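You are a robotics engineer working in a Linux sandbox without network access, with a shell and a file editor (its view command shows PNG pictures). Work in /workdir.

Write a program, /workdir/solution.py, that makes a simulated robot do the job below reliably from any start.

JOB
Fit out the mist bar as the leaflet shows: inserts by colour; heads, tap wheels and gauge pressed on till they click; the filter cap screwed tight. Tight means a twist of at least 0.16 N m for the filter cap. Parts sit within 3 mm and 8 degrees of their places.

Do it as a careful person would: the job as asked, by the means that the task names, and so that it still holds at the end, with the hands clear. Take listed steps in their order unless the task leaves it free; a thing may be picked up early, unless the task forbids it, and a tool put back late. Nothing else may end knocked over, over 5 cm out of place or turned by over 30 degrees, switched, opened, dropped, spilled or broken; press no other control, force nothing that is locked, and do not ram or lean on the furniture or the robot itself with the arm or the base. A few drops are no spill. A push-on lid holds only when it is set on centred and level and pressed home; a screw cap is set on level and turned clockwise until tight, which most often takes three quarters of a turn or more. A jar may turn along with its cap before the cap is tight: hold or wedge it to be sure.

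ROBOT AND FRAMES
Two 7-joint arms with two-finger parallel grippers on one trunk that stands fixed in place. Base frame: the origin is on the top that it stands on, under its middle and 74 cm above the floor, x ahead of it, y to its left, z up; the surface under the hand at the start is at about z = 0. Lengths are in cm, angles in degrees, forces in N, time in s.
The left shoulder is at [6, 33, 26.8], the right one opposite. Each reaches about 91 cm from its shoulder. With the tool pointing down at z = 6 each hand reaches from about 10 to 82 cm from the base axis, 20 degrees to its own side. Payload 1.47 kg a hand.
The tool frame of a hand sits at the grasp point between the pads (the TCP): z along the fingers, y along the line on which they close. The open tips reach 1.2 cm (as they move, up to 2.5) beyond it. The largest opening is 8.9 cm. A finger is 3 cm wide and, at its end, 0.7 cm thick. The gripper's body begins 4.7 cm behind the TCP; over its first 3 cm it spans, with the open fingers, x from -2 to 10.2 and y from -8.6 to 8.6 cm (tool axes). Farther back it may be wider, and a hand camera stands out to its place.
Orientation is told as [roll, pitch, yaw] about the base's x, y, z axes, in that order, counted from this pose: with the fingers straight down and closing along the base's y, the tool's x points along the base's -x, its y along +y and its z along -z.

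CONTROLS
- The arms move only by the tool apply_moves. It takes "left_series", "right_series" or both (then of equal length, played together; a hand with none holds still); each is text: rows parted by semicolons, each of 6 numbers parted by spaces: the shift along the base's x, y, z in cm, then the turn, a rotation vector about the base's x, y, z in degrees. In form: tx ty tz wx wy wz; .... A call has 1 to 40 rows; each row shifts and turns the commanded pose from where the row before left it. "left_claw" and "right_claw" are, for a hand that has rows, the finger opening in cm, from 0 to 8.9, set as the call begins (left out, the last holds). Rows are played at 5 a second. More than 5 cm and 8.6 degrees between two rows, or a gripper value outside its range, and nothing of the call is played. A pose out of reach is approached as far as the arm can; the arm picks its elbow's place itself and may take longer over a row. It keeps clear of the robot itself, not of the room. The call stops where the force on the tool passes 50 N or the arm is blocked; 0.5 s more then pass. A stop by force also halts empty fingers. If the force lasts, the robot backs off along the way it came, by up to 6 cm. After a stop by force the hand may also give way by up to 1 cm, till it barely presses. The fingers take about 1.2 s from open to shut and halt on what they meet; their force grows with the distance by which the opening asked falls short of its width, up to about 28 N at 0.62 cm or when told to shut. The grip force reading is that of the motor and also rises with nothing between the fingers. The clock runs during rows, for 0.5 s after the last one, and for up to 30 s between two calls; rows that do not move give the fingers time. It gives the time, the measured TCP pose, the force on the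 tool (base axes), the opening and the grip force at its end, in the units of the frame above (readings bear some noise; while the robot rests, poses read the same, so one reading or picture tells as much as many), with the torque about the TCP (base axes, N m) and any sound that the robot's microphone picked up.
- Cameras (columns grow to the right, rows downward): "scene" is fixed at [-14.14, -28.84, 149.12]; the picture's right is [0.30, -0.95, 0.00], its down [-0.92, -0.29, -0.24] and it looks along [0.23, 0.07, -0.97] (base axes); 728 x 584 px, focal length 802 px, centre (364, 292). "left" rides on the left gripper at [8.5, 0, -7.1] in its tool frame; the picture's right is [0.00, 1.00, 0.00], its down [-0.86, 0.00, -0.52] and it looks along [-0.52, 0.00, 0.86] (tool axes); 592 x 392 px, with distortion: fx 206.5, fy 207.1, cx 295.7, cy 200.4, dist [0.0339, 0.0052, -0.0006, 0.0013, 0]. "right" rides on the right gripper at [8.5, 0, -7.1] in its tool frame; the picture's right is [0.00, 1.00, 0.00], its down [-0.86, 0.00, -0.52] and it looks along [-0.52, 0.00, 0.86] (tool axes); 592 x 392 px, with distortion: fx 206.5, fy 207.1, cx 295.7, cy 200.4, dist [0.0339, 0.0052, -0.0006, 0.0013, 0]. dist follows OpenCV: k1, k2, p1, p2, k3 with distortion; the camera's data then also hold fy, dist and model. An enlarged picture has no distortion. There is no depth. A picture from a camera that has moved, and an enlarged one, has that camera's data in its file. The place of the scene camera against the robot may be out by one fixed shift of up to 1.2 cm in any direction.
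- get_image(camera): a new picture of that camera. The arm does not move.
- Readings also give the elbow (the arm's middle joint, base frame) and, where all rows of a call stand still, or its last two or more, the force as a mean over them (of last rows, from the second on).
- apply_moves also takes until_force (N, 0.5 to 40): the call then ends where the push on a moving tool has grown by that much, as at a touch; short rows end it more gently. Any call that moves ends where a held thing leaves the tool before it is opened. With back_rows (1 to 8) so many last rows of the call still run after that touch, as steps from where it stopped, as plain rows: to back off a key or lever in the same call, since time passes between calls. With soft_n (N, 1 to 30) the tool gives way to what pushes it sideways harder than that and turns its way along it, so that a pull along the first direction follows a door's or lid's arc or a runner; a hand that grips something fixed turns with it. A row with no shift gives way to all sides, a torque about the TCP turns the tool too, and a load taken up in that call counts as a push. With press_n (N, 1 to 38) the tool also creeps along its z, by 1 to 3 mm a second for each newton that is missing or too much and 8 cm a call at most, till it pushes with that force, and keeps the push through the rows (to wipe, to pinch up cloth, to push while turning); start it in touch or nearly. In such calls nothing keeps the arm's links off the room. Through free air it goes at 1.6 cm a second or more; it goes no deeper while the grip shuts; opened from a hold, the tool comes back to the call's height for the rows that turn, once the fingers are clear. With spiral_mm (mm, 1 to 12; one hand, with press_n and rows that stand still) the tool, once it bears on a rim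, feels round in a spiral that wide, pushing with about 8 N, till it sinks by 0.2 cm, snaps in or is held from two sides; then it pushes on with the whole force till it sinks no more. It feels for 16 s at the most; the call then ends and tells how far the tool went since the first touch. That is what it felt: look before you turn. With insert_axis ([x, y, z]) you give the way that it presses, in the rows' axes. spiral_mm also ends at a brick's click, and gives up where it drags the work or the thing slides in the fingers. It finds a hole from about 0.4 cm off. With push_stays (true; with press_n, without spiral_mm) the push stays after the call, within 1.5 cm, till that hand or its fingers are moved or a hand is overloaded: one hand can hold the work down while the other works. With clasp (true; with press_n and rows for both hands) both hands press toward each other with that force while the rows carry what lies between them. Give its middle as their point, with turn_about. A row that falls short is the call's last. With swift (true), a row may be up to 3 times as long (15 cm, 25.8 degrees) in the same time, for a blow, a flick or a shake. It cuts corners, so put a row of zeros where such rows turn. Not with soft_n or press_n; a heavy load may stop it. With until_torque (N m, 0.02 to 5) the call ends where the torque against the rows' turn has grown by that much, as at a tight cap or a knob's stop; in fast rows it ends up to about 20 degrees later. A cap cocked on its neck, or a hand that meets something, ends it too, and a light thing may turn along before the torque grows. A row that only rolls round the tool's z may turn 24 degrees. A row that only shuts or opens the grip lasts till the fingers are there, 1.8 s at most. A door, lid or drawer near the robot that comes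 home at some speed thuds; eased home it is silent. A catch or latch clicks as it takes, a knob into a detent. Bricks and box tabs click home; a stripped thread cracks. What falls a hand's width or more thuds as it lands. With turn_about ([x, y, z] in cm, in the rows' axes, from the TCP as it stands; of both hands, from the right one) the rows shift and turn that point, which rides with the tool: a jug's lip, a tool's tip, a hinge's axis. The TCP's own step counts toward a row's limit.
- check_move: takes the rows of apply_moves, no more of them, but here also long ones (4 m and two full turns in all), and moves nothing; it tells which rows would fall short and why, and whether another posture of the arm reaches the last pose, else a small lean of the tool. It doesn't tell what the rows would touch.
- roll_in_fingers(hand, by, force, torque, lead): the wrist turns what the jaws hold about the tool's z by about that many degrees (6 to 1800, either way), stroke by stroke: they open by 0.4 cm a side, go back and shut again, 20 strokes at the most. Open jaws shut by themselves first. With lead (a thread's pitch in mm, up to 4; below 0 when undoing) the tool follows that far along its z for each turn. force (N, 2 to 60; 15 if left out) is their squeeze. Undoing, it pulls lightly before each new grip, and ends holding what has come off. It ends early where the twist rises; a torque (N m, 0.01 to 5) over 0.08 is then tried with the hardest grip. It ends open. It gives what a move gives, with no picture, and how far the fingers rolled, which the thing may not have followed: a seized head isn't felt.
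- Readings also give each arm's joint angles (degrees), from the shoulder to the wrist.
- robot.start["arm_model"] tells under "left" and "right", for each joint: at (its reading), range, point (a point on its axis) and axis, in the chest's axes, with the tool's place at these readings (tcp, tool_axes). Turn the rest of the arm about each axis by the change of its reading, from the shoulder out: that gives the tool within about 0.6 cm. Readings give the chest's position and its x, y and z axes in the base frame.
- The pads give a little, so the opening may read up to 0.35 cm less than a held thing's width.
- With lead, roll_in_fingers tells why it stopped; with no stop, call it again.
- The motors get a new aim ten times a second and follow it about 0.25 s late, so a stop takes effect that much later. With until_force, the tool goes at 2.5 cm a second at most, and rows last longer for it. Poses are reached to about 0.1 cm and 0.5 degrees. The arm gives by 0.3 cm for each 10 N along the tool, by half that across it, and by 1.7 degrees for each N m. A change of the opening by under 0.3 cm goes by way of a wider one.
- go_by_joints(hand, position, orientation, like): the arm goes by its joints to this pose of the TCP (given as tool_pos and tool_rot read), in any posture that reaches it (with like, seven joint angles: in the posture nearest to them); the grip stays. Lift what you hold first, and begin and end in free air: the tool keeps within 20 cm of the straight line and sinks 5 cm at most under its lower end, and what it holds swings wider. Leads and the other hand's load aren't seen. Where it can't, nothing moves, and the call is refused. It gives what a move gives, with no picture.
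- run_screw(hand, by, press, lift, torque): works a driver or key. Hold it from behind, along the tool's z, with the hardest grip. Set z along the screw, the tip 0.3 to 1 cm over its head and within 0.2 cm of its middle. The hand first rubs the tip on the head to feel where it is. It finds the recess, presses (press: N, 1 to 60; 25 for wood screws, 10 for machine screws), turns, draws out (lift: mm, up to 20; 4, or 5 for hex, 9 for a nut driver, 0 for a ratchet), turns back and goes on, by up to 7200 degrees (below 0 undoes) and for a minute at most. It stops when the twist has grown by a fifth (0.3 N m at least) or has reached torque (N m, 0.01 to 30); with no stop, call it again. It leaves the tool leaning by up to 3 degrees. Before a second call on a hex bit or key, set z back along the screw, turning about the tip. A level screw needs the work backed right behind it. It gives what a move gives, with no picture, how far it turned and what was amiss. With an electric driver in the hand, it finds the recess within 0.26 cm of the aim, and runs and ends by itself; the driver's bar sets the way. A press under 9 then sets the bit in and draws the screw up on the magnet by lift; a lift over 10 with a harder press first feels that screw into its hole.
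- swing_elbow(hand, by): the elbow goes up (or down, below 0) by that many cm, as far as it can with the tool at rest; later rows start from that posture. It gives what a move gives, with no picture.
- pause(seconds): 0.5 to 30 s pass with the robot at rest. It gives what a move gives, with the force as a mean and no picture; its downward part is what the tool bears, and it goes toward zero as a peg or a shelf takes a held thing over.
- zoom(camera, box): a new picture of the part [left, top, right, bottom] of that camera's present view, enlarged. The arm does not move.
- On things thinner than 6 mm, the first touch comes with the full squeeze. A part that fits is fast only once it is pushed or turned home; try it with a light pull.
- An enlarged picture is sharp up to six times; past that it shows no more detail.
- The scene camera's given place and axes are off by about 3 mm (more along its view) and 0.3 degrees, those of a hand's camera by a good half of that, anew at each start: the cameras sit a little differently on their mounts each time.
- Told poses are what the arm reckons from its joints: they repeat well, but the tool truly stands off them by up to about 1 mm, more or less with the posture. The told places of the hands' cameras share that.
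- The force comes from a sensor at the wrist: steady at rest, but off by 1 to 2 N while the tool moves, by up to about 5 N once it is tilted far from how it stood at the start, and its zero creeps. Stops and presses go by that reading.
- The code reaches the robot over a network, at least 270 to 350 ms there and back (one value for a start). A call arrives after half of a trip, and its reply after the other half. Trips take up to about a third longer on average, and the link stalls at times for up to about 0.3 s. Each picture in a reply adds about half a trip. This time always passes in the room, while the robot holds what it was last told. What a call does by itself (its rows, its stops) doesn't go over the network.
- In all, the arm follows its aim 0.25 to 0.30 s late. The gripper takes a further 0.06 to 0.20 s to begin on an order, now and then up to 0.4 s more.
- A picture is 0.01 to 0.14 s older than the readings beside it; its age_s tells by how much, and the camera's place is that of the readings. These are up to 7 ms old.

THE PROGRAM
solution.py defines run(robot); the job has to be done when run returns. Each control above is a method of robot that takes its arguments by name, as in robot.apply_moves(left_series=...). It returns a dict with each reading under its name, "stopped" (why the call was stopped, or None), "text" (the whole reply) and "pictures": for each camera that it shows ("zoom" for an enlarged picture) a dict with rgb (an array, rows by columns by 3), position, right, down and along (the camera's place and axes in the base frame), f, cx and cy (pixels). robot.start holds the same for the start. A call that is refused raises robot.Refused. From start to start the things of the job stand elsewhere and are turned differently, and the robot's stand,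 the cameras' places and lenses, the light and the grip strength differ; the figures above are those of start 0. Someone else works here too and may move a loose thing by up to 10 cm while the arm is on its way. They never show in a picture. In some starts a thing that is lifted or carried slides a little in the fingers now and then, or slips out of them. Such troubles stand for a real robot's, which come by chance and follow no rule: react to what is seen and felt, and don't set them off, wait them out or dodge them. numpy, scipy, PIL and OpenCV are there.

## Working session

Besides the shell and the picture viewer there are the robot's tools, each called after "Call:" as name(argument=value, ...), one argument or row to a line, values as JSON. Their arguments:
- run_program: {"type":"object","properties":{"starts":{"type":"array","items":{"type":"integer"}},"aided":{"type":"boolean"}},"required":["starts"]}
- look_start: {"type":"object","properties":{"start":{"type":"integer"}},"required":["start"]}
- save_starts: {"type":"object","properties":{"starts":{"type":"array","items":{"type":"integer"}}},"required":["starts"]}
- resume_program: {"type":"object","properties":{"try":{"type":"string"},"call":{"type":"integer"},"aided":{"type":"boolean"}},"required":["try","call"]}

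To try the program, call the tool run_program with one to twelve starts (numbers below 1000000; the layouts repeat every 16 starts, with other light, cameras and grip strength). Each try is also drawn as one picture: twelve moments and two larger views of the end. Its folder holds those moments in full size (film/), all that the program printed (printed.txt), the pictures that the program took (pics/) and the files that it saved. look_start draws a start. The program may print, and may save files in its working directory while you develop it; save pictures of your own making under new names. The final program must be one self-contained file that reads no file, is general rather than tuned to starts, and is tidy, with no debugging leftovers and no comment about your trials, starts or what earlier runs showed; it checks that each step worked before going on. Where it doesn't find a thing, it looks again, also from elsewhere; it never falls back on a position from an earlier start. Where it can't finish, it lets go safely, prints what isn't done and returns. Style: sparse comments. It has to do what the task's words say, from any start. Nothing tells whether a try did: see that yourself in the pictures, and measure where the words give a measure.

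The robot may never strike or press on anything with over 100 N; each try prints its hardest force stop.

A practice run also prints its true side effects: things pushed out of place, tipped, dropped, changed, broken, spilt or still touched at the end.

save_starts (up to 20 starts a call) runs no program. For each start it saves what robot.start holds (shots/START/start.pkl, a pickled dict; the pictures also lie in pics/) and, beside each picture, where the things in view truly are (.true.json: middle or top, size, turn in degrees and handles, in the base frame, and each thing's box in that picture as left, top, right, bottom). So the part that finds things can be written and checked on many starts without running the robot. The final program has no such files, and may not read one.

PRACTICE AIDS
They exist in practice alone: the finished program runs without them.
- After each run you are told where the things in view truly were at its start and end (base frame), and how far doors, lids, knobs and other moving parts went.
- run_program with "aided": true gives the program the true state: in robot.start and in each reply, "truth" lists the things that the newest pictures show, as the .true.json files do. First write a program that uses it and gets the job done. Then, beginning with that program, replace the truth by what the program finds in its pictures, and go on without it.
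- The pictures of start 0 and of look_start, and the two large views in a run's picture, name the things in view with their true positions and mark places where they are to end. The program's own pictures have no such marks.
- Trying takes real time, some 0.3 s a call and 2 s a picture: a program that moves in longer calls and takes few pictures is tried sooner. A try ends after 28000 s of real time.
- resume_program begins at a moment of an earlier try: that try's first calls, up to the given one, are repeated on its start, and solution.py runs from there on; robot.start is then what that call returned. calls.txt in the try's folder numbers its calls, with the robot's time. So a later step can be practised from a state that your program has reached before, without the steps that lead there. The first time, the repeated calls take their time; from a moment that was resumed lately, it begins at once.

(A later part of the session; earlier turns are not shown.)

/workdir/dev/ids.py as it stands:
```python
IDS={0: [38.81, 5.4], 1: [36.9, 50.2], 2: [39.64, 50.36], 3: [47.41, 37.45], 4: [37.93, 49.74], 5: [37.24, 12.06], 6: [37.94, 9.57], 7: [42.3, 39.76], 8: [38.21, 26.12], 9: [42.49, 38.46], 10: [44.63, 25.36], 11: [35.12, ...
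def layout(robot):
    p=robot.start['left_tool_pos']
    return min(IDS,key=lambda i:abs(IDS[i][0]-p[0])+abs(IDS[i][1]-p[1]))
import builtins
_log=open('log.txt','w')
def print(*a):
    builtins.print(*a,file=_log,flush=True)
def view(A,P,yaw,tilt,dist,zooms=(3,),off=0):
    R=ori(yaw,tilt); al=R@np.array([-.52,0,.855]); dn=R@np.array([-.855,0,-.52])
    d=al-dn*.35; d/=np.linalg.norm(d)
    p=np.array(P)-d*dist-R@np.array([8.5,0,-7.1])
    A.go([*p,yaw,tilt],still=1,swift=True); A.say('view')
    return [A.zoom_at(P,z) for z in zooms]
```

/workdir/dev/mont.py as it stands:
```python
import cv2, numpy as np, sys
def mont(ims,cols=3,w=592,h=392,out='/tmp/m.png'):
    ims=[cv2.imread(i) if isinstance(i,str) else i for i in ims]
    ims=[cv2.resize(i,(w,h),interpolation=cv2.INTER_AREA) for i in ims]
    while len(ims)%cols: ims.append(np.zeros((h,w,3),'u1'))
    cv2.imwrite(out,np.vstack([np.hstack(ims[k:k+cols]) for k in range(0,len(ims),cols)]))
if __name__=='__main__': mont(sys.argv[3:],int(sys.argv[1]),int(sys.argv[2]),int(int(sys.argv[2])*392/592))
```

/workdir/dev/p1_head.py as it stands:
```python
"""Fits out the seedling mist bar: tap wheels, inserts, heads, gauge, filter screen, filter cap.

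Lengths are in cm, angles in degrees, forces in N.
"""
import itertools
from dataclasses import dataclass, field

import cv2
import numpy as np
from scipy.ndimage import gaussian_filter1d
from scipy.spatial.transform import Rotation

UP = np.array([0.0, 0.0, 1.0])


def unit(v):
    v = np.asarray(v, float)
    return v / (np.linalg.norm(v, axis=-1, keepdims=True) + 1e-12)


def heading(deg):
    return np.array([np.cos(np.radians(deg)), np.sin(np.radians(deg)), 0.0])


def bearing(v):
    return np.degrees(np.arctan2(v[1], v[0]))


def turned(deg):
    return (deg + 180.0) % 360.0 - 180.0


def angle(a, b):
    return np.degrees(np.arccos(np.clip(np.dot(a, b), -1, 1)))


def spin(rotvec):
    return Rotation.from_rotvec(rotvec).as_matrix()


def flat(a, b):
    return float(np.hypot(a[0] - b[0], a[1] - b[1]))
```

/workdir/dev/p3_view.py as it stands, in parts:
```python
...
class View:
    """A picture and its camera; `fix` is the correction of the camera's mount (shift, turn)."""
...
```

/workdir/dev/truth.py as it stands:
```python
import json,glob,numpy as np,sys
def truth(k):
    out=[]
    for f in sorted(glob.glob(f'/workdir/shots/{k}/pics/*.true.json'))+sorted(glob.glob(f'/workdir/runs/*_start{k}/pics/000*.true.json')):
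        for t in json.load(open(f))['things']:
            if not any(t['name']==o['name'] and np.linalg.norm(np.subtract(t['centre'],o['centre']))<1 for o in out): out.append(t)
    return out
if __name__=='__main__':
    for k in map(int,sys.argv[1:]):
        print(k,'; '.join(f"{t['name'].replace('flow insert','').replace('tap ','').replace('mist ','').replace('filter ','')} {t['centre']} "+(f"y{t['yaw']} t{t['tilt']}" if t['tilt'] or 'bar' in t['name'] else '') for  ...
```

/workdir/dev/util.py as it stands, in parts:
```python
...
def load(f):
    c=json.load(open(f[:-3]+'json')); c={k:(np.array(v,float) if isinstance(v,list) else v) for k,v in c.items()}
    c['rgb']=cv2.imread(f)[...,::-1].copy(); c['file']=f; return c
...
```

View /tmp/m.png

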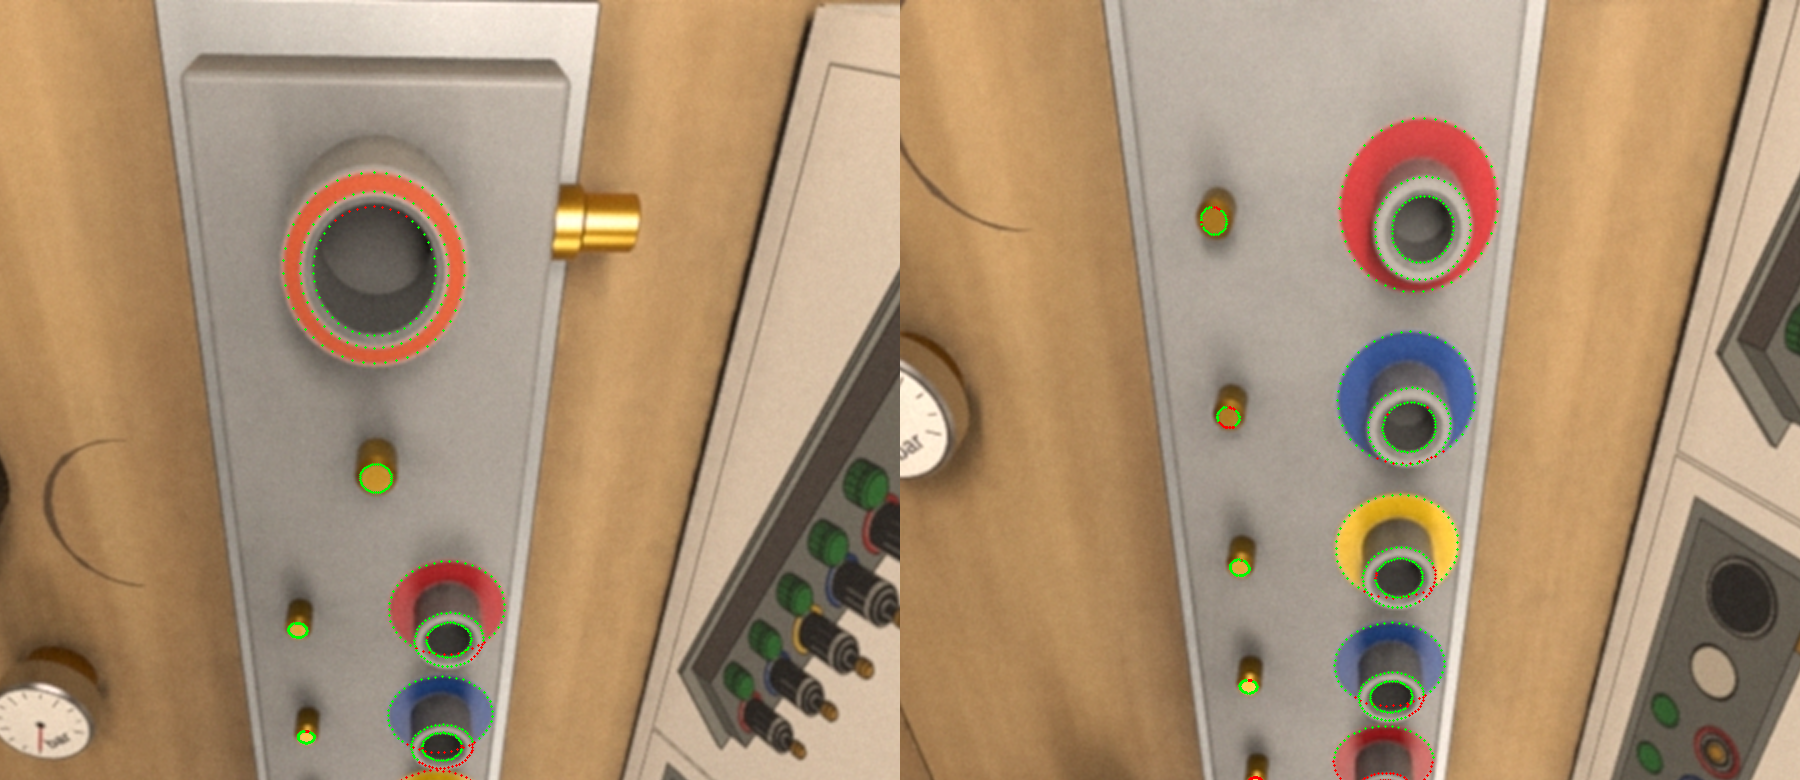

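```bash
cd /workdir; A=($(ls runs/008_start2/pics/*zoom.png)); B=($(ls runs/009_start2/pics/*zoom.png)); python3 dev/mont.py 4 440 ${A[0]} ${A[1]} ${A[12]} ${A[13]} ${A[16]} ${A[17]} ${A[24]} ${A[25]} ${A[27]} ${B[5]} ${B[6]} ${B[11]}; python3 - <<'E'
import pickle,numpy as np
from scipy.spatial.transform import Rotation as Rot
for k in (0,3,7,11):
    s=pickle.load(open(f'/workdir/shots/{k}/start.pkl','rb'))
    for h in ('left','right'):
        p=s['pictures'][h]; R=np.diag([-1.,1,-1])
        print(k,h,(R.T@(np.array(p['position'])-s[h+'_tool_pos'])).round(2),(R.T@p['along']).round(3),p['f'],p['cx'],p['cy'],s['arm_model'][h]['joints'][0] if 'joints' in s['arm_model'][h] else list(s['arm_model'][h]))
print(s.keys())
E
```

```text
0 left [ 8.61  0.01 -7.01] [-0.517  0.002  0.856] 206.5 295.7 200.4 ['at', 'range', 'point', 'axis', 'slides', 'tcp', 'tool_axes']
0 right [ 8.39  0.08 -7.07] [-0.518  0.001  0.855] 206.5 295.7 200.4 ['at', 'range', 'point', 'axis', 'slides', 'tcp', 'tool_axes']
3 left [ 8.44  0.03 -7.01] [-0.518  0.001  0.856] 206.5 295.7 200.4 ['at', 'range', 'point', 'axis', 'slides', 'tcp', 'tool_axes']
3 right [ 8.54 -0.1  -7.09] [-0.517 -0.001  0.856] 206.5 295.7 200.4 ['at', 'range', 'point', 'axis', 'slides', 'tcp', 'tool_axes']
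7 left [ 8.42 -0.05 -7.  ] [-0.518  0.     0.856] 206.5 295.7 200.4 ['at', 'range', 'point', 'axis', 'slides', 'tcp', 'tool_axes']
7 right [ 8.63 -0.06 -7.04] [-0.517  0.     0.856] 206.5 295.7 200.4 ['at', 'range', 'point', 'axis', 'slides', 'tcp', 'tool_axes']
11 left [ 8.65  0.02 -6.99] [-0.518 -0.001  0.855] 206.5 295.7 200.4 ['at', 'range', 'point', 'axis', 'slides', 'tcp', 'tool_axes']
11 right [ 8.36  0.07 -7.05] [-0.518 -0.001  0.856] 206.5 295.7 200.4 ['at', 'range', 'point', 'axis', 'slides', 'tcp', 'tool_axes']
dict_keys(['stopped', 'text', 'clock', 'left_tool_pos', 'left_tool_rot', 'left_ft_force', 'left_moment', 'left_finger_gap', 'left_grasp_force', 'left_joint angles', 'left_elbow', 'right_tool_pos', 'right_tool_rot', 'right_ft_force', 'right_moment', 'right_finger_gap', 'right_grasp_force', 'right_joint angles', 'right_elbow', 'chest position', 'chest axes', 'pictures', 'arm_model'])
```

View /tmp/m.png

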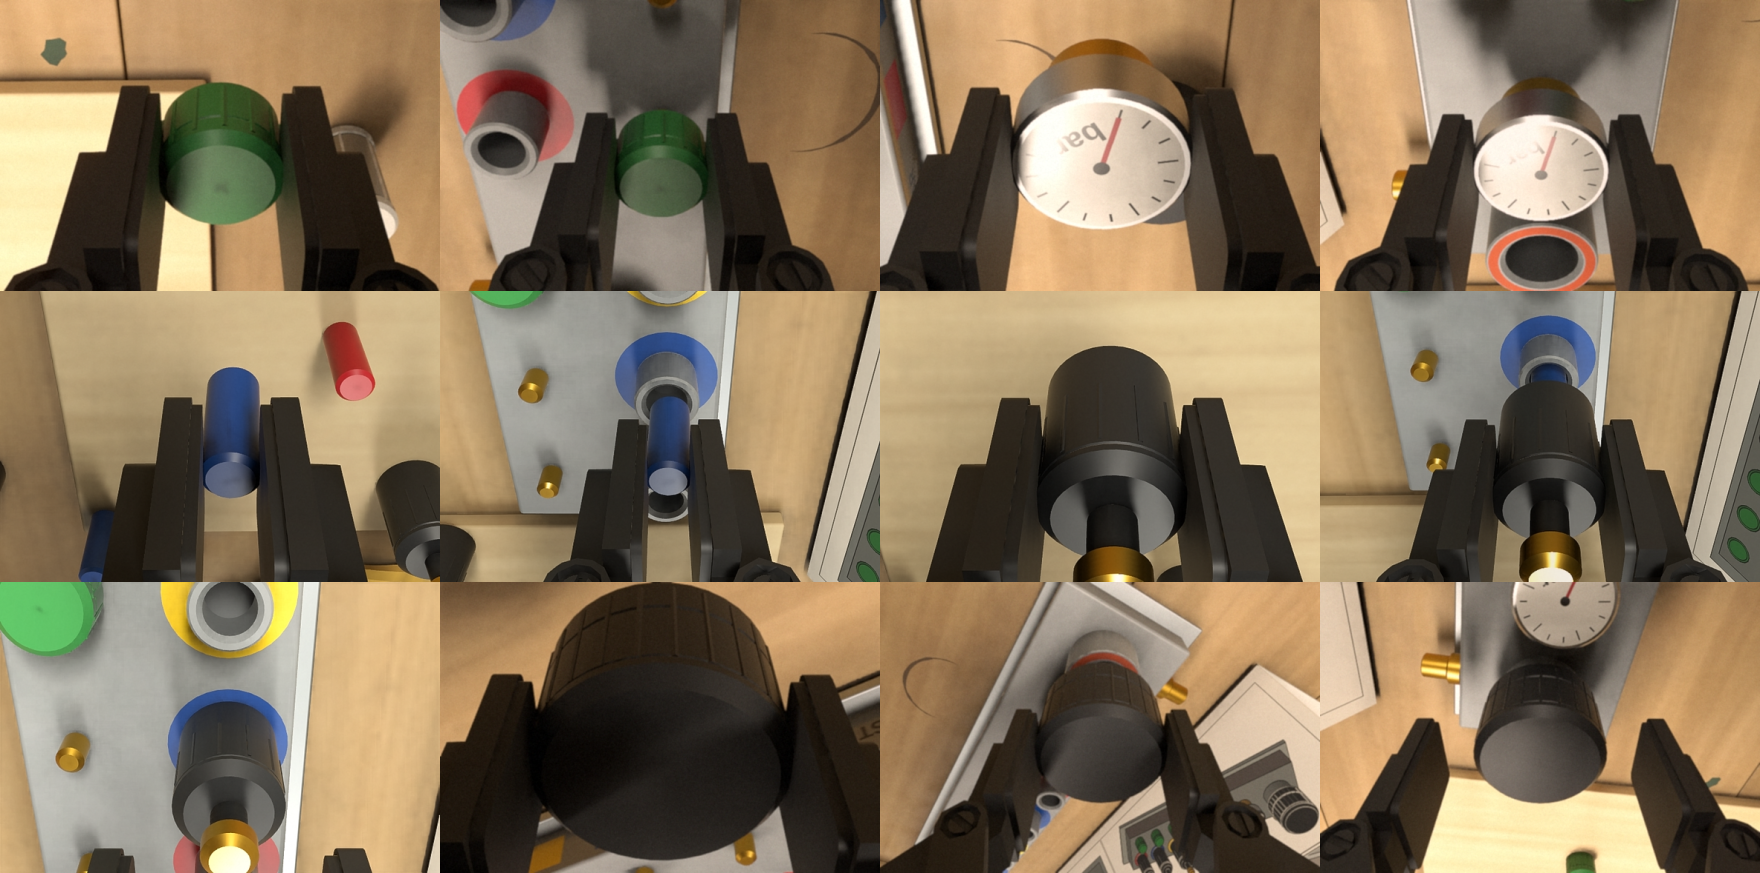

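```bash
cd /workdir/dev; python3 - <<'E'
import pickle,numpy as np
s=pickle.load(open(f'/workdir/shots/3/start.pkl','rb'))
for k,v in s['arm_model']['left'].items(): print(k,np.round(v,2).tolist())
E
cat > p4_arm.py <<'E'


# ---------------------------------------------------------------- arms

TOOL_DOWN = np.diag([-1.0, 1.0, -1.0])
WIDE_OPEN = 8.9


class Stuck(Exception):
    """A step did not go as planned."""


def attitude(yaw, tilt):
    """Tool axes; a positive tilt raises the camera's side."""
    return spin(UP * np.radians(yaw)) @ TOOL_DOWN @ spin([0, np.radians(tilt), 0])


def series(rows):
    return ";".join(" ".join(f"{v:.4f}" for v in row) for row in rows)


class Arm:
    """One arm with its camera. A pose is (x, y, z, yaw, tilt)."""

    def __init__(self, robot, name):
        self.robot, self.name, self.state = robot, name, robot.start
        self.side = 1 if name == "left" else -1
        shoulder = np.array(robot.start["arm_model"][name]["point"][1], float)
        self.base = (shoulder + robot.start["chest position"]) * [1, 1, 0]
        self.fix = np.zeros(6)
        self.lens = View(robot.start["pictures"][name])
        self.mount = (self.lens.told_eye - self.position) @ self.rotation
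        self.mount_axes = self.lens.told_axes @ self.rotation
        self.heard = []

    def reading(self, key):
        return np.array(self.state[f"{self.name}_{key}"], float)

    @property
    def position(self):
        return self.reading("tool_pos")

    @property
    def rotation(self):
        return Rotation.from_euler("xyz", self.reading("tool_rot"), degrees=True).as_matrix() @ TOOL_DOWN

    @property
    def gap(self):
        return float(self.reading("finger_gap"))

    @property
    def pose(self):
        r = self.rotation
        yaw = bearing(r[:, 1]) - 90
        wound = self.azimuth(self.position) + 180 + self.side * self.reading("joint angles")[6]
        return np.r_[self.position, wound + turned(yaw - wound), np.degrees(np.arctan2(r[2, 0], -r[2, 2]))]

    def azimuth(self, point):
        return bearing(point[:2] - self.base[:2])

    def twist(self, pose):
        """Yaw against the arm's own direction; the wrist cannot pass through 0 or 360."""
        return (pose[3] - self.azimuth(pose)) % 360

    def path(self, start, goal, stride, turn):
        """Poses from start to goal, swinging about the arm's base."""
        a, b = (np.r_[flat(p, self.base), self.azimuth(p), p[2:]] for p in (start, goal))
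        b[3] = b[1] + self.twist(goal)
        length = np.linalg.norm((b - a)[:3] * [1, np.radians(max(a[0], b[0])), 1])
        count = int(max(1, np.ceil(length / stride), np.ceil(np.hypot(*(b - a)[3:]) / turn)))
        steps = a + (b - a) * np.arange(1, count + 1)[:, None] / count
        return [np.r_[(self.base + s[0] * heading(s[1]))[:2], s[2:]] for s in steps]

    def rows(self, goals, stride, turn, rest=0):
        pose, rotation, rows = self.pose, self.rotation, []
        for goal in goals:
            for step in self.path(pose, np.array(goal, float), stride, turn):
                after = attitude(*step[3:])
                change = Rotation.from_matrix(after @ rotation.T).as_rotvec(degrees=True)
                rows.append(np.r_[step[:3] - pose[:3], change])
                pose, rotation = step, after
            rows += [np.zeros(6)] * rest
        return rows

    def call(self, control, **arguments):
        self.state = getattr(self.robot, control)(**arguments)
        self.heard += [line for line in self.state["text"].splitlines() if line.startswith("heard")]
        return self.state["stopped"]

    def play(self, rows, gap=None, **options):
        if gap is not None:
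            options[f"{self.name}_claw"] = float(np.clip(gap, 0, WIDE_OPEN))
        for first in range(0, len(rows), 40):
            stopped = self.call("apply_moves", **{f"{self.name}_series": series(rows[first:first + 40])}, **options)
            if stopped:
                return stopped
        return None

    def go(self, *goals, gap=None):
        """Moves through free air."""
        stopped = self.play(self.rows(goals, 7, 18, rest=1), gap, swift=True)
        if stopped or np.linalg.norm(self.position - goals[-1][:3]) > 1.0:
            raise Stuck(f"the {self.name} arm fell short of its pose")

    def reaches(self, *goals):
        rows = self.rows(goals, 25, 60)
        return "fall short" not in self.robot.check_move(**{f"{self.name}_series": series(rows)})["text"]

    def feel(self, goal, force, stride=0.5):
        """Moves slowly to the goal; true where a touch ended the move."""
        return bool(self.play(self.rows([goal], stride, 3, rest=1), until_force=force))

    def grip(self, gap):
        self.play([np.zeros(6)] * 3, gap)

    def zoom(self, box):
        view = View(self.robot.zoom(camera=self.name, box=[float(v) for v in box])["pictures"]["zoom"], self.fix)
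        return view

    def picture(self, point, zoom):
        """An enlarged picture centred on the point."""
        q = self.mount_axes @ ((point - self.position) @ self.rotation - self.mount)
        half = self.lens.size / 2 / zoom
        centre = np.clip(self.lens.c + self.lens.f * q[:2] / max(q[2], 1.0), half, self.lens.size - half)
        return self.zoom(np.r_[centre - half, centre + half])

    def viewpoint(self, point, yaw, tilt, distance):
        """The pose that shows the point clear of the fingers, in the upper half of the picture."""
        sight = unit(self.mount_axes[2] - 0.44 * self.mount_axes[1])
        return np.r_[point - attitude(yaw, tilt) @ (self.mount + distance * sight), yaw, tilt]
E
python3 - <<'E'
from truth import truth
import numpy as np
B={k:[t['centre'][:2]+[t['yaw']+90] for t in truth(k) if 'bar' in t['name']][0] for k in range(16)}
open('e7.py','w').write(f'BARS={B}\n'+'''
def run(robot):
    x,y,phi=BARS[layout(robot)]; O=np.array([x,y,3.0])+1.4*heading(phi)-5.3*heading(phi+90)
    arms=[Arm(robot,n) for n in ('left','right')]
    for A in arms:
        p=A.pose; p[2]=37; A.go(p,[30,A.side*48,37,A.side*90,0])
    for A in arms:
        for yy in (59,42,25,8):
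            P=np.array([35,A.side*yy,0.]); A.go(A.viewpoint(P,A.side*90,7,46)); A.picture(P,1.8)
        for yaw in (90,180):
            P=O-2*heading(phi)+A.side*2*heading(phi+90); A.go(A.viewpoint(P,A.side*yaw+phi,0,26)); A.picture(P,2)
        A.go([30,A.side*48,30,A.side*90,0]); print(A.pose,A.state['clock'])
''')
print(B)
E
cat p1_head.py p2_shapes.py p3_view.py p4_arm.py > ../solution.py; head -8 ids.py >> ../solution.py; cat e7.py >> ../solution.py; python3 -c "exec(open('../solution.py').read())"; rm -f log.txt
```

```text
at [-53.95, -16.45, 42.94, 121.6, 11.76, 70.92, 163.93]
range [[-175.0, 175.0], [-116.0, 118.0], [-175.0, 175.0], [-3.0, 181.0], [-175.0, 175.0], [-95.0, 178.0], [-175.0, 175.0]]
point [[6.0, 33.0, 0.0], [6.0, 33.0, 0.0], [1.12, 26.29, 28.1], [6.18, 27.17, 29.19], [40.1, 35.31, 25.2], [40.1, 35.31, 25.2], [47.41, 37.42, 15.51]]
axis [[0.0, 0.0, -1.0], [-0.81, 0.59, 0.0], [0.17, 0.23, -0.96], [-0.21, 0.96, 0.19], [-0.91, -0.26, 0.33], [-0.28, 0.96, 0.0], [-0.0, -0.0, 1.0]]
{0: [38.8, -9.2, -7.0], 1: [38.9, 19.1, 3.0], 2: [42.8, 8.2, -1.0], 3: [40.0, 5.0, 0.0], 4: [41.2, 19.7, 4.0], 5: [42.2, -8.9, 5.0], 6: [40.0, -10.0, 0.0], 7: [43.1, 4.7, -4.0], 8: [41.8, 0.5, 1.0], 9: [41.4, 0.8, -5.0], 10: [36.4, -3.9, 1.0], 11: [40.0, 10.0, 0.0], 12: [39.3, 9.5, 4.0], 13: [42.3, 10.4, -5.0], 14: [42.0, -4.7, 4.0], 15: [38.1, -11.1, 6.0]}Traceback (most recent call last):
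  File "<stdin>", line 3, in <module>
    return _wrapfunc(a, 'round', decimals=decimals, out=out)
    return _wrapit(obj, method, *args, **kwds)
    result = getattr(arr, method)(*args, **kwds)
numpy._core._exceptions._UFuncOutputCastingError: Cannot cast ufunc 'multiply' output from dtype('float64') to dtype('bool') with casting rule 'same_kind'
```

Call:
run_program(
  starts=[0,1,2,3,4,5,6,7],
)

```text
start 0: the program ran to its end; ended at 41 s after 28 calls; force stops 0; side effects: none; picture: runs/010_start0/film.png
truly, at the start (base frame, cm): mist bar middle [38.8, -9.2, 2.8], turned -97.0 degrees; red flow insert middle [14.0, -45.0, 1.5], turned 55.0 degrees; blue flow insert middle [35.6, -37.2, 2.4], turned -95.0 degrees; blue flow insert middle [15.2, -49.8, 1.5], turned 44.0 degrees; red flow insert middle [35.9, -46.0, 2.4], turned -55.0 degrees; filter screen middle [12.5, 25.8, 2.1], turned 40.0 degrees; mist head middle [56.4, -50.1, 1.4], turned -140.0 degrees; tap wheel middle [31.2, 34.8, 0.9], turned -14.0 degrees; mist head middle [46.5, -33.0, 3.6], turned -150.0 degrees; tap wheel middle [36.4, 22.0, 1.8], turned 41.0 degrees; mist head middle [30.2, -45.6, 3.6], turned -17.0 degrees; tap wheel middle [24.7, -9.2, 0.9], turned -120.0 degrees; mist head middle [19.4, -15.6, 2.7], turned 15.0 degrees; tap wheel middle [45.1, 20.1, 1.8], turned -22.0 degrees; mist head middle [19.6, -39.6, 1.4], turned 88.0 degrees; tap wheel middle [11.8, 2.9, 0.9], turned -175.0 degrees
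truly, at the end (base frame, cm): mist bar middle [38.8, -9.2, 2.8], turned -97.0 degrees; red flow insert middle [14.0, -45.0, 1.5], turned 55.0 degrees; blue flow insert middle [35.6, -37.2, 2.4], turned -95.0 degrees; yellow flow insert middle [20.8, -20.5, 1.5], turned 127.0 degrees; blue flow insert middle [15.2, -49.8, 1.5], turned 44.0 degrees; red flow insert middle [35.9, -46.0, 2.4], turned -55.0 degrees; filter screen middle [12.5, 25.8, 2.1], turned 40.0 degrees; mist head middle [56.4, -50.1, 1.4], turned -140.0 degrees; tap wheel middle [31.2, 34.8, 0.9], turned -14.0 degrees; mist head middle [46.5, -33.0, 3.6], turned -150.0 degrees; tap wheel middle [36.4, 22.0, 1.8], turned 41.0 degrees; mist head middle [30.2, -45.6, 3.6], turned -17.0 degrees; tap wheel middle [24.7, -9.2, 0.9], turned -120.0 degrees; mist head middle [19.4, -15.6, 2.7], turned 15.0 degrees; tap wheel middle [45.1, 20.1, 1.8], turned -22.0 degrees; mist head middle [19.6, -39.6, 1.4], turned 88.0 degrees

start 1: the program ran to its end; ended at 44 s after 28 calls; force stops 0; side effects: none; picture: runs/010_start1/film.png
truly, at the start (base frame, cm): mist bar middle [38.9, 19.1, 2.8], turned -87.0 degrees; red flow insert middle [24.1, -9.5, 2.4], turned 88.0 degrees; blue flow insert middle [33.3, -5.3, 2.4], turned -91.0 degrees; yellow flow insert middle [23.7, 0.8, 0.6], turned -166.0 degrees; blue flow insert middle [18.3, -26.7, 1.5], turned -173.0 degrees; red flow insert middle [32.7, -16.8, 2.4], turned -129.0 degrees; filter screen middle [28.8, 36.5, 2.1], turned -132.0 degrees; mist head middle [48.1, -21.5, 3.6], turned -82.0 degrees; tap wheel middle [27.6, 26.1, 0.9], turned -19.0 degrees; mist head middle [39.9, -18.3, 3.6], turned 103.0 degrees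; tap wheel middle [49.1, 43.4, 1.8], turned -8.0 degrees; mist head middle [19.1, 11.7, 2.7], turned 59.0 degrees; tap wheel middle [27.2, 19.3, 0.9], turned 18.0 degrees; mist head middle [11.6, -8.5, 2.7], turned -105.0 degrees; tap wheel middle [18.7, 49.3, 0.9], turned -20.0 degrees; mist head middle [25.8, 5.4, 2.7], turned 115.0 degrees
truly, at the end (base frame, cm): mist bar middle [38.9, 19.1, 2.8], turned -87.0 degrees; red flow insert middle [24.1, -9.5, 2.4], turned 88.0 degrees; blue flow insert middle [33.3, -5.3, 2.4], turned -91.0 degrees; yellow flow insert middle [23.7, 0.8, 0.6], turned -166.0 degrees; blue flow insert middle [18.3, -26.7, 1.5], turned -173.0 degrees; red flow insert middle [32.7, -16.8, 2.4], turned -129.0 degrees; filter screen middle [28.8, 36.5, 2.1], turned -132.0 degrees; mist head middle [48.1, -21.5, 3.6], turned -82.0 degrees; tap wheel middle [27.6, 26.1, 0.9], turned -19.0 degrees; mist head middle [39.9, -18.3, 3.6], turned 103.0 degrees; tap wheel middle [49.1, 43.4, 1.8], turned -8.0 degrees; mist head middle [19.1, 11.7, 2.7], turned 59.0 degrees; tap wheel middle [27.2, 19.3, 0.9], turned 18.0 degrees; mist head middle [11.6, -8.5, 2.7], turned -105.0 degrees; tap wheel middle [18.7, 49.3, 0.9], turned -20.0 degrees; mist head middle [25.8, 5.4, 2.7], turned 115.0 degrees

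start 2: the program ran to its end; ended at 44 s after 28 calls; force stops 0; side effects: none; picture: runs/010_start2/film.png
truly, at the start (base frame, cm): mist bar middle [42.8, 8.2, 2.8], turned -91.0 degrees; blue flow insert middle [29.3, -18.8, 2.4], turned 160.0 degrees; blue flow insert middle [24.1, -30.5, 2.4], turned 66.0 degrees; red flow insert middle [33.1, -21.5, 2.4], turned -90.0 degrees; filter screen middle [17.6, 34.9, 2.1], turned -133.0 degrees; mist head middle [46.4, -20.5, 3.6], turned 152.0 degrees; tap wheel middle [22.4, 26.6, 0.9], turned 35.0 degrees; mist head middle [36.6, -28.7, 3.6], turned 32.0 degrees; tap wheel middle [37.1, 47.6, 1.8], turned -78.0 degrees; tap wheel middle [36.5, 40.1, 1.8], turned -158.0 degrees; mist head middle [21.6, 2.2, 2.7], turned -135.0 degrees; tap wheel middle [29.5, 57.7, 0.9], turned 163.0 degrees; mist head middle [33.1, -12.6, 3.6], turned 159.0 degrees; tap wheel middle [17.2, 46.3, 0.9], turned -117.0 degrees; filter cap middle [28.6, 14.7, 1.6], turned 55.0 degrees; pressure gauge middle [30.7, 6.6, 1.4], turned 30.0 degrees
truly, at the end (base frame, cm): mist bar middle [42.8, 8.2, 2.8], turned -91.0 degrees; red flow insert middle [7.3, -11.4, 1.5], turned 128.0 degrees; blue flow insert middle [29.3, -18.8, 2.4], turned 160.0 degrees; red flow insert middle [33.1, -21.5, 2.4], turned -90.0 degrees; filter screen middle [17.6, 34.9, 2.1], turned -133.0 degrees; mist head middle [46.4, -20.5, 3.6], turned 152.0 degrees; tap wheel middle [22.4, 26.6, 0.9], turned 35.0 degrees; mist head middle [36.6, -28.7, 3.6], turned 32.0 degrees; tap wheel middle [37.1, 47.6, 1.8], turned -78.0 degrees; tap wheel middle [36.5, 40.1, 1.8], turned -158.0 degrees; mist head middle [21.6, 2.2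, 2.7], turned -135.0 degrees; tap wheel middle [29.5, 57.7, 0.9], turned 163.0 degrees; mist head middle [33.1, -12.6, 3.6], turned 159.0 degrees; tap wheel middle [17.2, 46.3, 0.9], turned -117.0 degrees; filter cap middle [28.6, 14.7, 1.6], turned 55.0 degrees; pressure gauge middle [30.7, 6.6, 1.4], turned 30.0 degrees

start 3: the program ran to its end; ended at 44 s after 28 calls; force stops 0; side effects: none; picture: runs/010_start3/film.png
truly, at the start (base frame, cm): mist bar middle [40.0, 5.0, 2.8], turned -90.0 degrees; red flow insert middle [26.7, -29.6, 2.4], turned -132.0 degrees; blue flow insert middle [32.9, -15.1, 1.5], turned 28.0 degrees; yellow flow insert middle [13.0, -18.7, 1.5], turned 72.0 degrees; blue flow insert middle [17.7, -33.0, 1.5], turned -150.0 degrees; red flow insert middle [37.0, -30.6, 2.4], turned -171.0 degrees; filter screen middle [48.9, 23.3, 2.1], turned -3.0 degrees; mist head middle [27.9, -39.2, 1.4], turned 1.0 degrees; tap wheel middle [30.4, 13.9, 0.9], turned 22.0 degrees; mist head middle [21.1, 10.7, 2.7], turned -173.0 degrees; tap wheel middle [49.2, 42.5, 1.8], turned -75.0 degrees; mist head middle [24.3, 4.5, 2.7], turned -101.0 degrees; tap wheel middle [32.9, 40.8, 1.8], turned -100.0 degrees; mist head middle [27.9, -18.5, 3.6], turned 66.0 degrees; tap wheel middle [56.7, 26.2, 0.9], turned 46.0 degrees; mist head middle [29.6, -2.8, 2.7], turned 154.0 degrees
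truly, at the end (base frame, cm): mist bar middle [40.0, 5.0, 2.8], turned -90.0 degrees; red flow insert middle [26.7, -29.6, 2.4], turned -132.0 degrees; blue flow insert middle [32.9, -15.1, 1.5], turned 28.0 degrees; yellow flow insert middle [13.0, -18.7, 1.5], turned 72.0 degrees; blue flow insert middle [17.7, -33.0, 1.5], turned -150.0 degrees; red flow insert middle [37.0, -30.6, 2.4], turned -171.0 degrees; filter screen middle [48.9, 23.3, 2.1], turned -3.0 degrees; mist head middle [27.9, -39.2, 1.4], turned 1.0 degrees; tap wheel middle [30.4, 13.9, 0.9], turned 22.0 degrees; mist head middle [21.1, 10.7, 2.7], turned -173.0 degrees; tap wheel middle [49.2, 42.5, 1.8], turned -75.0 degrees; mist head middle [24.3, 4.5, 2.7], turned -101.0 degrees; tap wheel middle [32.9, 40.8, 1.8], turned -100.0 degrees; mist head middle [27.9, -18.5, 3.6], turned 66.0 degrees; tap wheel middle [56.7, 26.2, 0.9], turned 46.0 degrees; mist head middle [29.6, -2.8, 2.7], turned 154.0 degrees

start 4: the program ran to its end; ended at 45 s after 28 calls; force stops 0; side effects: none; picture: runs/010_start4/film.png
truly, at the start (base frame, cm): mist bar middle [41.2, 19.7, 2.8], turned -86.0 degrees; red flow insert middle [11.9, -2.4, 1.5], turned 125.0 degrees; blue flow insert middle [28.4, -6.4, 2.4], turned 74.0 degrees; yellow flow insert middle [24.2, -2.7, 2.4], turned 61.0 degrees; blue flow insert middle [24.7, -25.7, 1.5], turned 102.0 degrees; red flow insert middle [35.6, -14.1, 2.4], turned -41.0 degrees; filter screen middle [28.9, 31.8, 2.1], turned -60.0 degrees; mist head middle [20.3, 10.2, 2.7], turned -102.0 degrees; tap wheel middle [24.5, 63.7, 1.2], turned 0.0 degrees; mist head middle [41.7, -7.2, 3.6], turned 5.0 degrees; tap wheel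 middle [54.6, 42.6, 0.9], turned 145.0 degrees; mist head middle [48.9, -20.6, 3.6], turned 7.0 degrees; tap wheel middle [49.8, 57.1, 1.8], turned 152.0 degrees; mist head middle [52.8, -11.9, 1.4], turned 89.0 degrees; tap wheel middle [8.0, 59.5, 0.9], turned 123.0 degrees; mist head middle [32.1, -19.7, 3.6], turned 102.0 degrees
truly, at the end (base frame, cm): mist bar middle [41.2, 19.7, 2.8], turned -86.0 degrees; red flow insert middle [11.9, -2.4, 1.5], turned 125.0 degrees; blue flow insert middle [28.4, -6.4, 2.4], turned 74.0 degrees; blue flow insert middle [24.7, -25.7, 1.5], turned 102.0 degrees; filter screen middle [28.9, 31.8, 2.1], turned -60.0 degrees; mist head middle [20.3, 10.2, 2.7], turned -102.0 degrees; tap wheel middle [24.5, 63.7, 1.2], turned 0.0 degrees; mist head middle [41.7, -7.2, 3.6], turned 5.0 degrees; tap wheel middle [54.6, 42.6, 0.9], turned 145.0 degrees; mist head middle [48.9, -20.6, 3.6], turned 7.0 degrees; tap wheel middle [49.8, 57.1, 1.8], turned 152.0 degrees; mist head middle [52.8, -11.9, 1.4], turned 89.0 degrees; tap wheel middle [8.0, 59.5, 0.9], turned 123.0 degrees; tap wheel middle [39.0, 71.0, 0.9], turned 26.0 degrees; filter cap middle [16.2, 46.2, 1.6], turned -72.0 degrees; pressure gauge middle [48.5, 47.1, 2.3], turned 121.0 degrees

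start 5: the program ran to its end; ended at 40 s after 28 calls; force stops 0; side effects: none; picture: runs/010_start5/film.png
truly, at the start (base frame, cm): mist bar middle [42.2, -8.9, 2.8], turned -85.0 degrees; red flow insert middle [19.8, -48.2, 1.5], turned -60.0 degrees; blue flow insert middle [30.1, -35.4, 2.4], turned -15.0 degrees; yellow flow insert middle [16.7, -31.9, 1.5], turned 8.0 degrees; blue flow insert middle [25.9, -55.7, 1.5], turned 159.0 degrees; red flow insert middle [30.4, -43.2, 2.4], turned -148.0 degrees; filter screen middle [30.0, -16.0, 2.1], turned -133.0 degrees; mist head middle [16.8, -36.6, 2.7], turned -133.0 degrees; mist head middle [39.3, -51.3, 3.6], turned -26.0 degrees; mist head middle [24.5, -48.6, 3.6], turned 24.0 degrees; tap wheel middle [33.1, 41.8, 0.9], turned -152.0 degrees; mist head middle [54.5, -42.3, 2.7], turned -60.0 degrees; tap wheel middle [23.7, -4.4, 0.9], turned 41.0 degrees; mist head middle [46.2, -32.0, 3.6], turned 31.0 degrees; tap wheel middle [28.9, 6.1, 0.9], turned 159.0 degrees; filter cap middle [55.7, 14.0, 1.6], turned 18.0 degrees
truly, at the end (base frame, cm): mist bar middle [42.2, -8.9, 2.8], turned -85.0 degrees; red flow insert middle [19.8, -48.2, 1.5], turned -60.0 degrees; blue flow insert middle [30.1, -35.4, 2.4], turned -15.0 degrees; yellow flow insert middle [16.7, -31.9, 1.5], turned 8.0 degrees; blue flow insert middle [25.9, -55.7, 1.5], turned 159.0 degrees; red flow insert middle [30.4, -43.2, 2.4], turned -148.0 degrees; filter screen middle [30.0, -16.0, 2.1], turned -133.0 degrees; mist head middle [16.8, -36.6, 2.7], turned -133.0 degrees; mist head middle [39.3, -51.3, 3.6], turned -26.0 degrees; mist head middle [24.5, -48.6, 3.6], turned 24.0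 degrees; tap wheel middle [33.1, 41.8, 0.9], turned -152.0 degrees; mist head middle [54.5, -42.3, 2.7], turned -60.0 degrees; tap wheel middle [23.7, -4.4, 0.9], turned 41.0 degrees; mist head middle [46.2, -32.0, 3.6], turned 31.0 degrees; tap wheel middle [28.9, 6.1, 0.9], turned 159.0 degrees; filter cap middle [55.7, 14.0, 1.6], turned 18.0 degrees

start 6: the program ran to its end; ended at 41 s after 28 calls; force stops 0; side effects: none; picture: runs/010_start6/film.png
truly, at the start (base frame, cm): mist bar middle [40.0, -10.0, 2.8], turned -90.0 degrees; red flow insert middle [23.8, -39.8, 2.4], turned -157.0 degrees; blue flow insert middle [23.4, -13.5, 1.5], turned 102.0 degrees; yellow flow insert middle [24.8, -25.8, 1.5], turned 127.0 degrees; blue flow insert middle [26.5, -43.2, 2.4], turned -74.0 degrees; red flow insert middle [34.5, -38.7, 2.4], turned -104.0 degrees; filter screen middle [48.5, -7.4, 2.1], turned -64.0 degrees; mist head middle [19.9, -27.3, 2.7], turned 132.0 degrees; tap wheel middle [46.8, 31.9, 1.3], turned -63.0 degrees; mist head middle [23.5, -17.4, 2.7], turned 175.0 degrees; tap wheel middle [38.5, 38.0, 0.9], turned -109.0 degrees; mist head middle [29.8, -17.0, 2.7], turned 133.0 degrees; tap wheel middle [29.8, -2.4, 0.9], turned -10.0 degrees; mist head middle [34.5, -34.0, 3.6], turned -93.0 degrees; tap wheel middle [27.8, 13.7, 1.8], turned -174.0 degrees; mist head middle [41.8, -47.2, 3.6], turned 149.0 degrees
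truly, at the end (base frame, cm): mist bar middle [40.0, -10.0, 2.8], turned -90.0 degrees; red flow insert middle [23.8, -39.8, 2.4], turned -157.0 degrees; blue flow insert middle [23.4, -13.5, 1.5], turned 102.0 degrees; yellow flow insert middle [24.8, -25.8, 1.5], turned 127.0 degrees; blue flow insert middle [26.5, -43.2, 2.4], turned -74.0 degrees; red flow insert middle [34.5, -38.7, 2.4], turned -104.0 degrees; filter screen middle [48.5, -7.4, 2.1], turned -64.0 degrees; mist head middle [19.9, -27.3, 2.7], turned 132.0 degrees; tap wheel middle [46.8, 31.9, 1.3], turned -63.0 degrees; mist head middle [23.5, -17.4, 2.7], turned 175.0 degrees; tap wheel middle [38.5, 38.0, 0.9], turned -109.0 degrees; mist head middle [29.8, -17.0, 2.7], turned 133.0 degrees; tap wheel middle [29.8, -2.4, 0.9], turned -10.0 degrees; mist head middle [34.5, -34.0, 3.6], turned -93.0 degrees; tap wheel middle [27.8, 13.7, 1.8], turned -174.0 degrees; mist head middle [41.8, -47.2, 3.6], turned 149.0 degrees

start 7: the program ran to its end; ended at 42 s after 28 calls; force stops 0; side effects: none; picture: runs/010_start7/film.png
truly, at the start (base frame, cm): mist bar middle [43.1, 4.7, 2.8], turned -94.0 degrees; red flow insert middle [25.9, -31.0, 2.4], turned -178.0 degrees; blue flow insert middle [31.7, -25.6, 2.4], turned -137.0 degrees; yellow flow insert middle [11.6, -15.3, 1.5], turned -28.0 degrees; blue flow insert middle [18.0, -34.0, 1.5], turned -79.0 degrees; red flow insert middle [30.6, -30.9, 2.4], turned -104.0 degrees; filter screen middle [53.4, 30.5, 2.1], turned -88.0 degrees; mist head middle [20.6, 0.5, 2.7], turned 115.0 degrees; tap wheel middle [18.4, 18.4, 0.9], turned -115.0 degrees; mist head middle [44.2, -20.3, 3.6], turned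 130.0 degrees; tap wheel middle [13.3, 41.0, 0.9], turned -152.0 degrees; mist head middle [41.6, -32.7, 3.6], turned -117.0 degrees; tap wheel middle [27.4, 17.8, 0.9], turned -127.0 degrees; mist head middle [29.4, -12.6, 2.7], turned 33.0 degrees; tap wheel middle [21.8, 45.4, 1.3], turned 13.0 degrees; mist head middle [15.8, -26.6, 2.7], turned -110.0 degrees
truly, at the end (base frame, cm): mist bar middle [43.1, 4.7, 2.8], turned -94.0 degrees; red flow insert middle [25.9, -31.0, 2.4], turned -178.0 degrees; blue flow insert middle [31.7, -25.6, 2.4], turned -137.0 degrees; yellow flow insert middle [11.6, -15.3, 1.5], turned -28.0 degrees; blue flow insert middle [18.0, -34.0, 1.5], turned -79.0 degrees; red flow insert middle [30.6, -30.9, 2.4], turned -104.0 degrees; filter screen middle [53.4, 30.5, 2.1], turned -88.0 degrees; mist head middle [20.6, 0.5, 2.7], turned 115.0 degrees; tap wheel middle [18.4, 18.4, 0.9], turned -115.0 degrees; mist head middle [44.2, -20.3, 3.6], turned 130.0 degrees; tap wheel middle [13.3, 41.0, 0.9], turned -152.0 degrees; mist head middle [41.6, -32.7, 3.6], turned -117.0 degrees; tap wheel middle [27.4, 17.8, 0.9], turned -127.0 degrees; mist head middle [29.4, -12.6, 2.7], turned 33.0 degrees; tap wheel middle [21.8, 45.4, 1.3], turned 13.0 degrees; mist head middle [15.8, -26.6, 2.7], turned -110.0 degrees
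```

```bash
cd /workdir; python3 dev/mont.py 4 470 $(ls runs/010_start0/pics/*zoom.png) $(ls runs/010_start6/pics/*zoom.png | sed -n '3,4p;9,10p')
```

```text
(no output)
```

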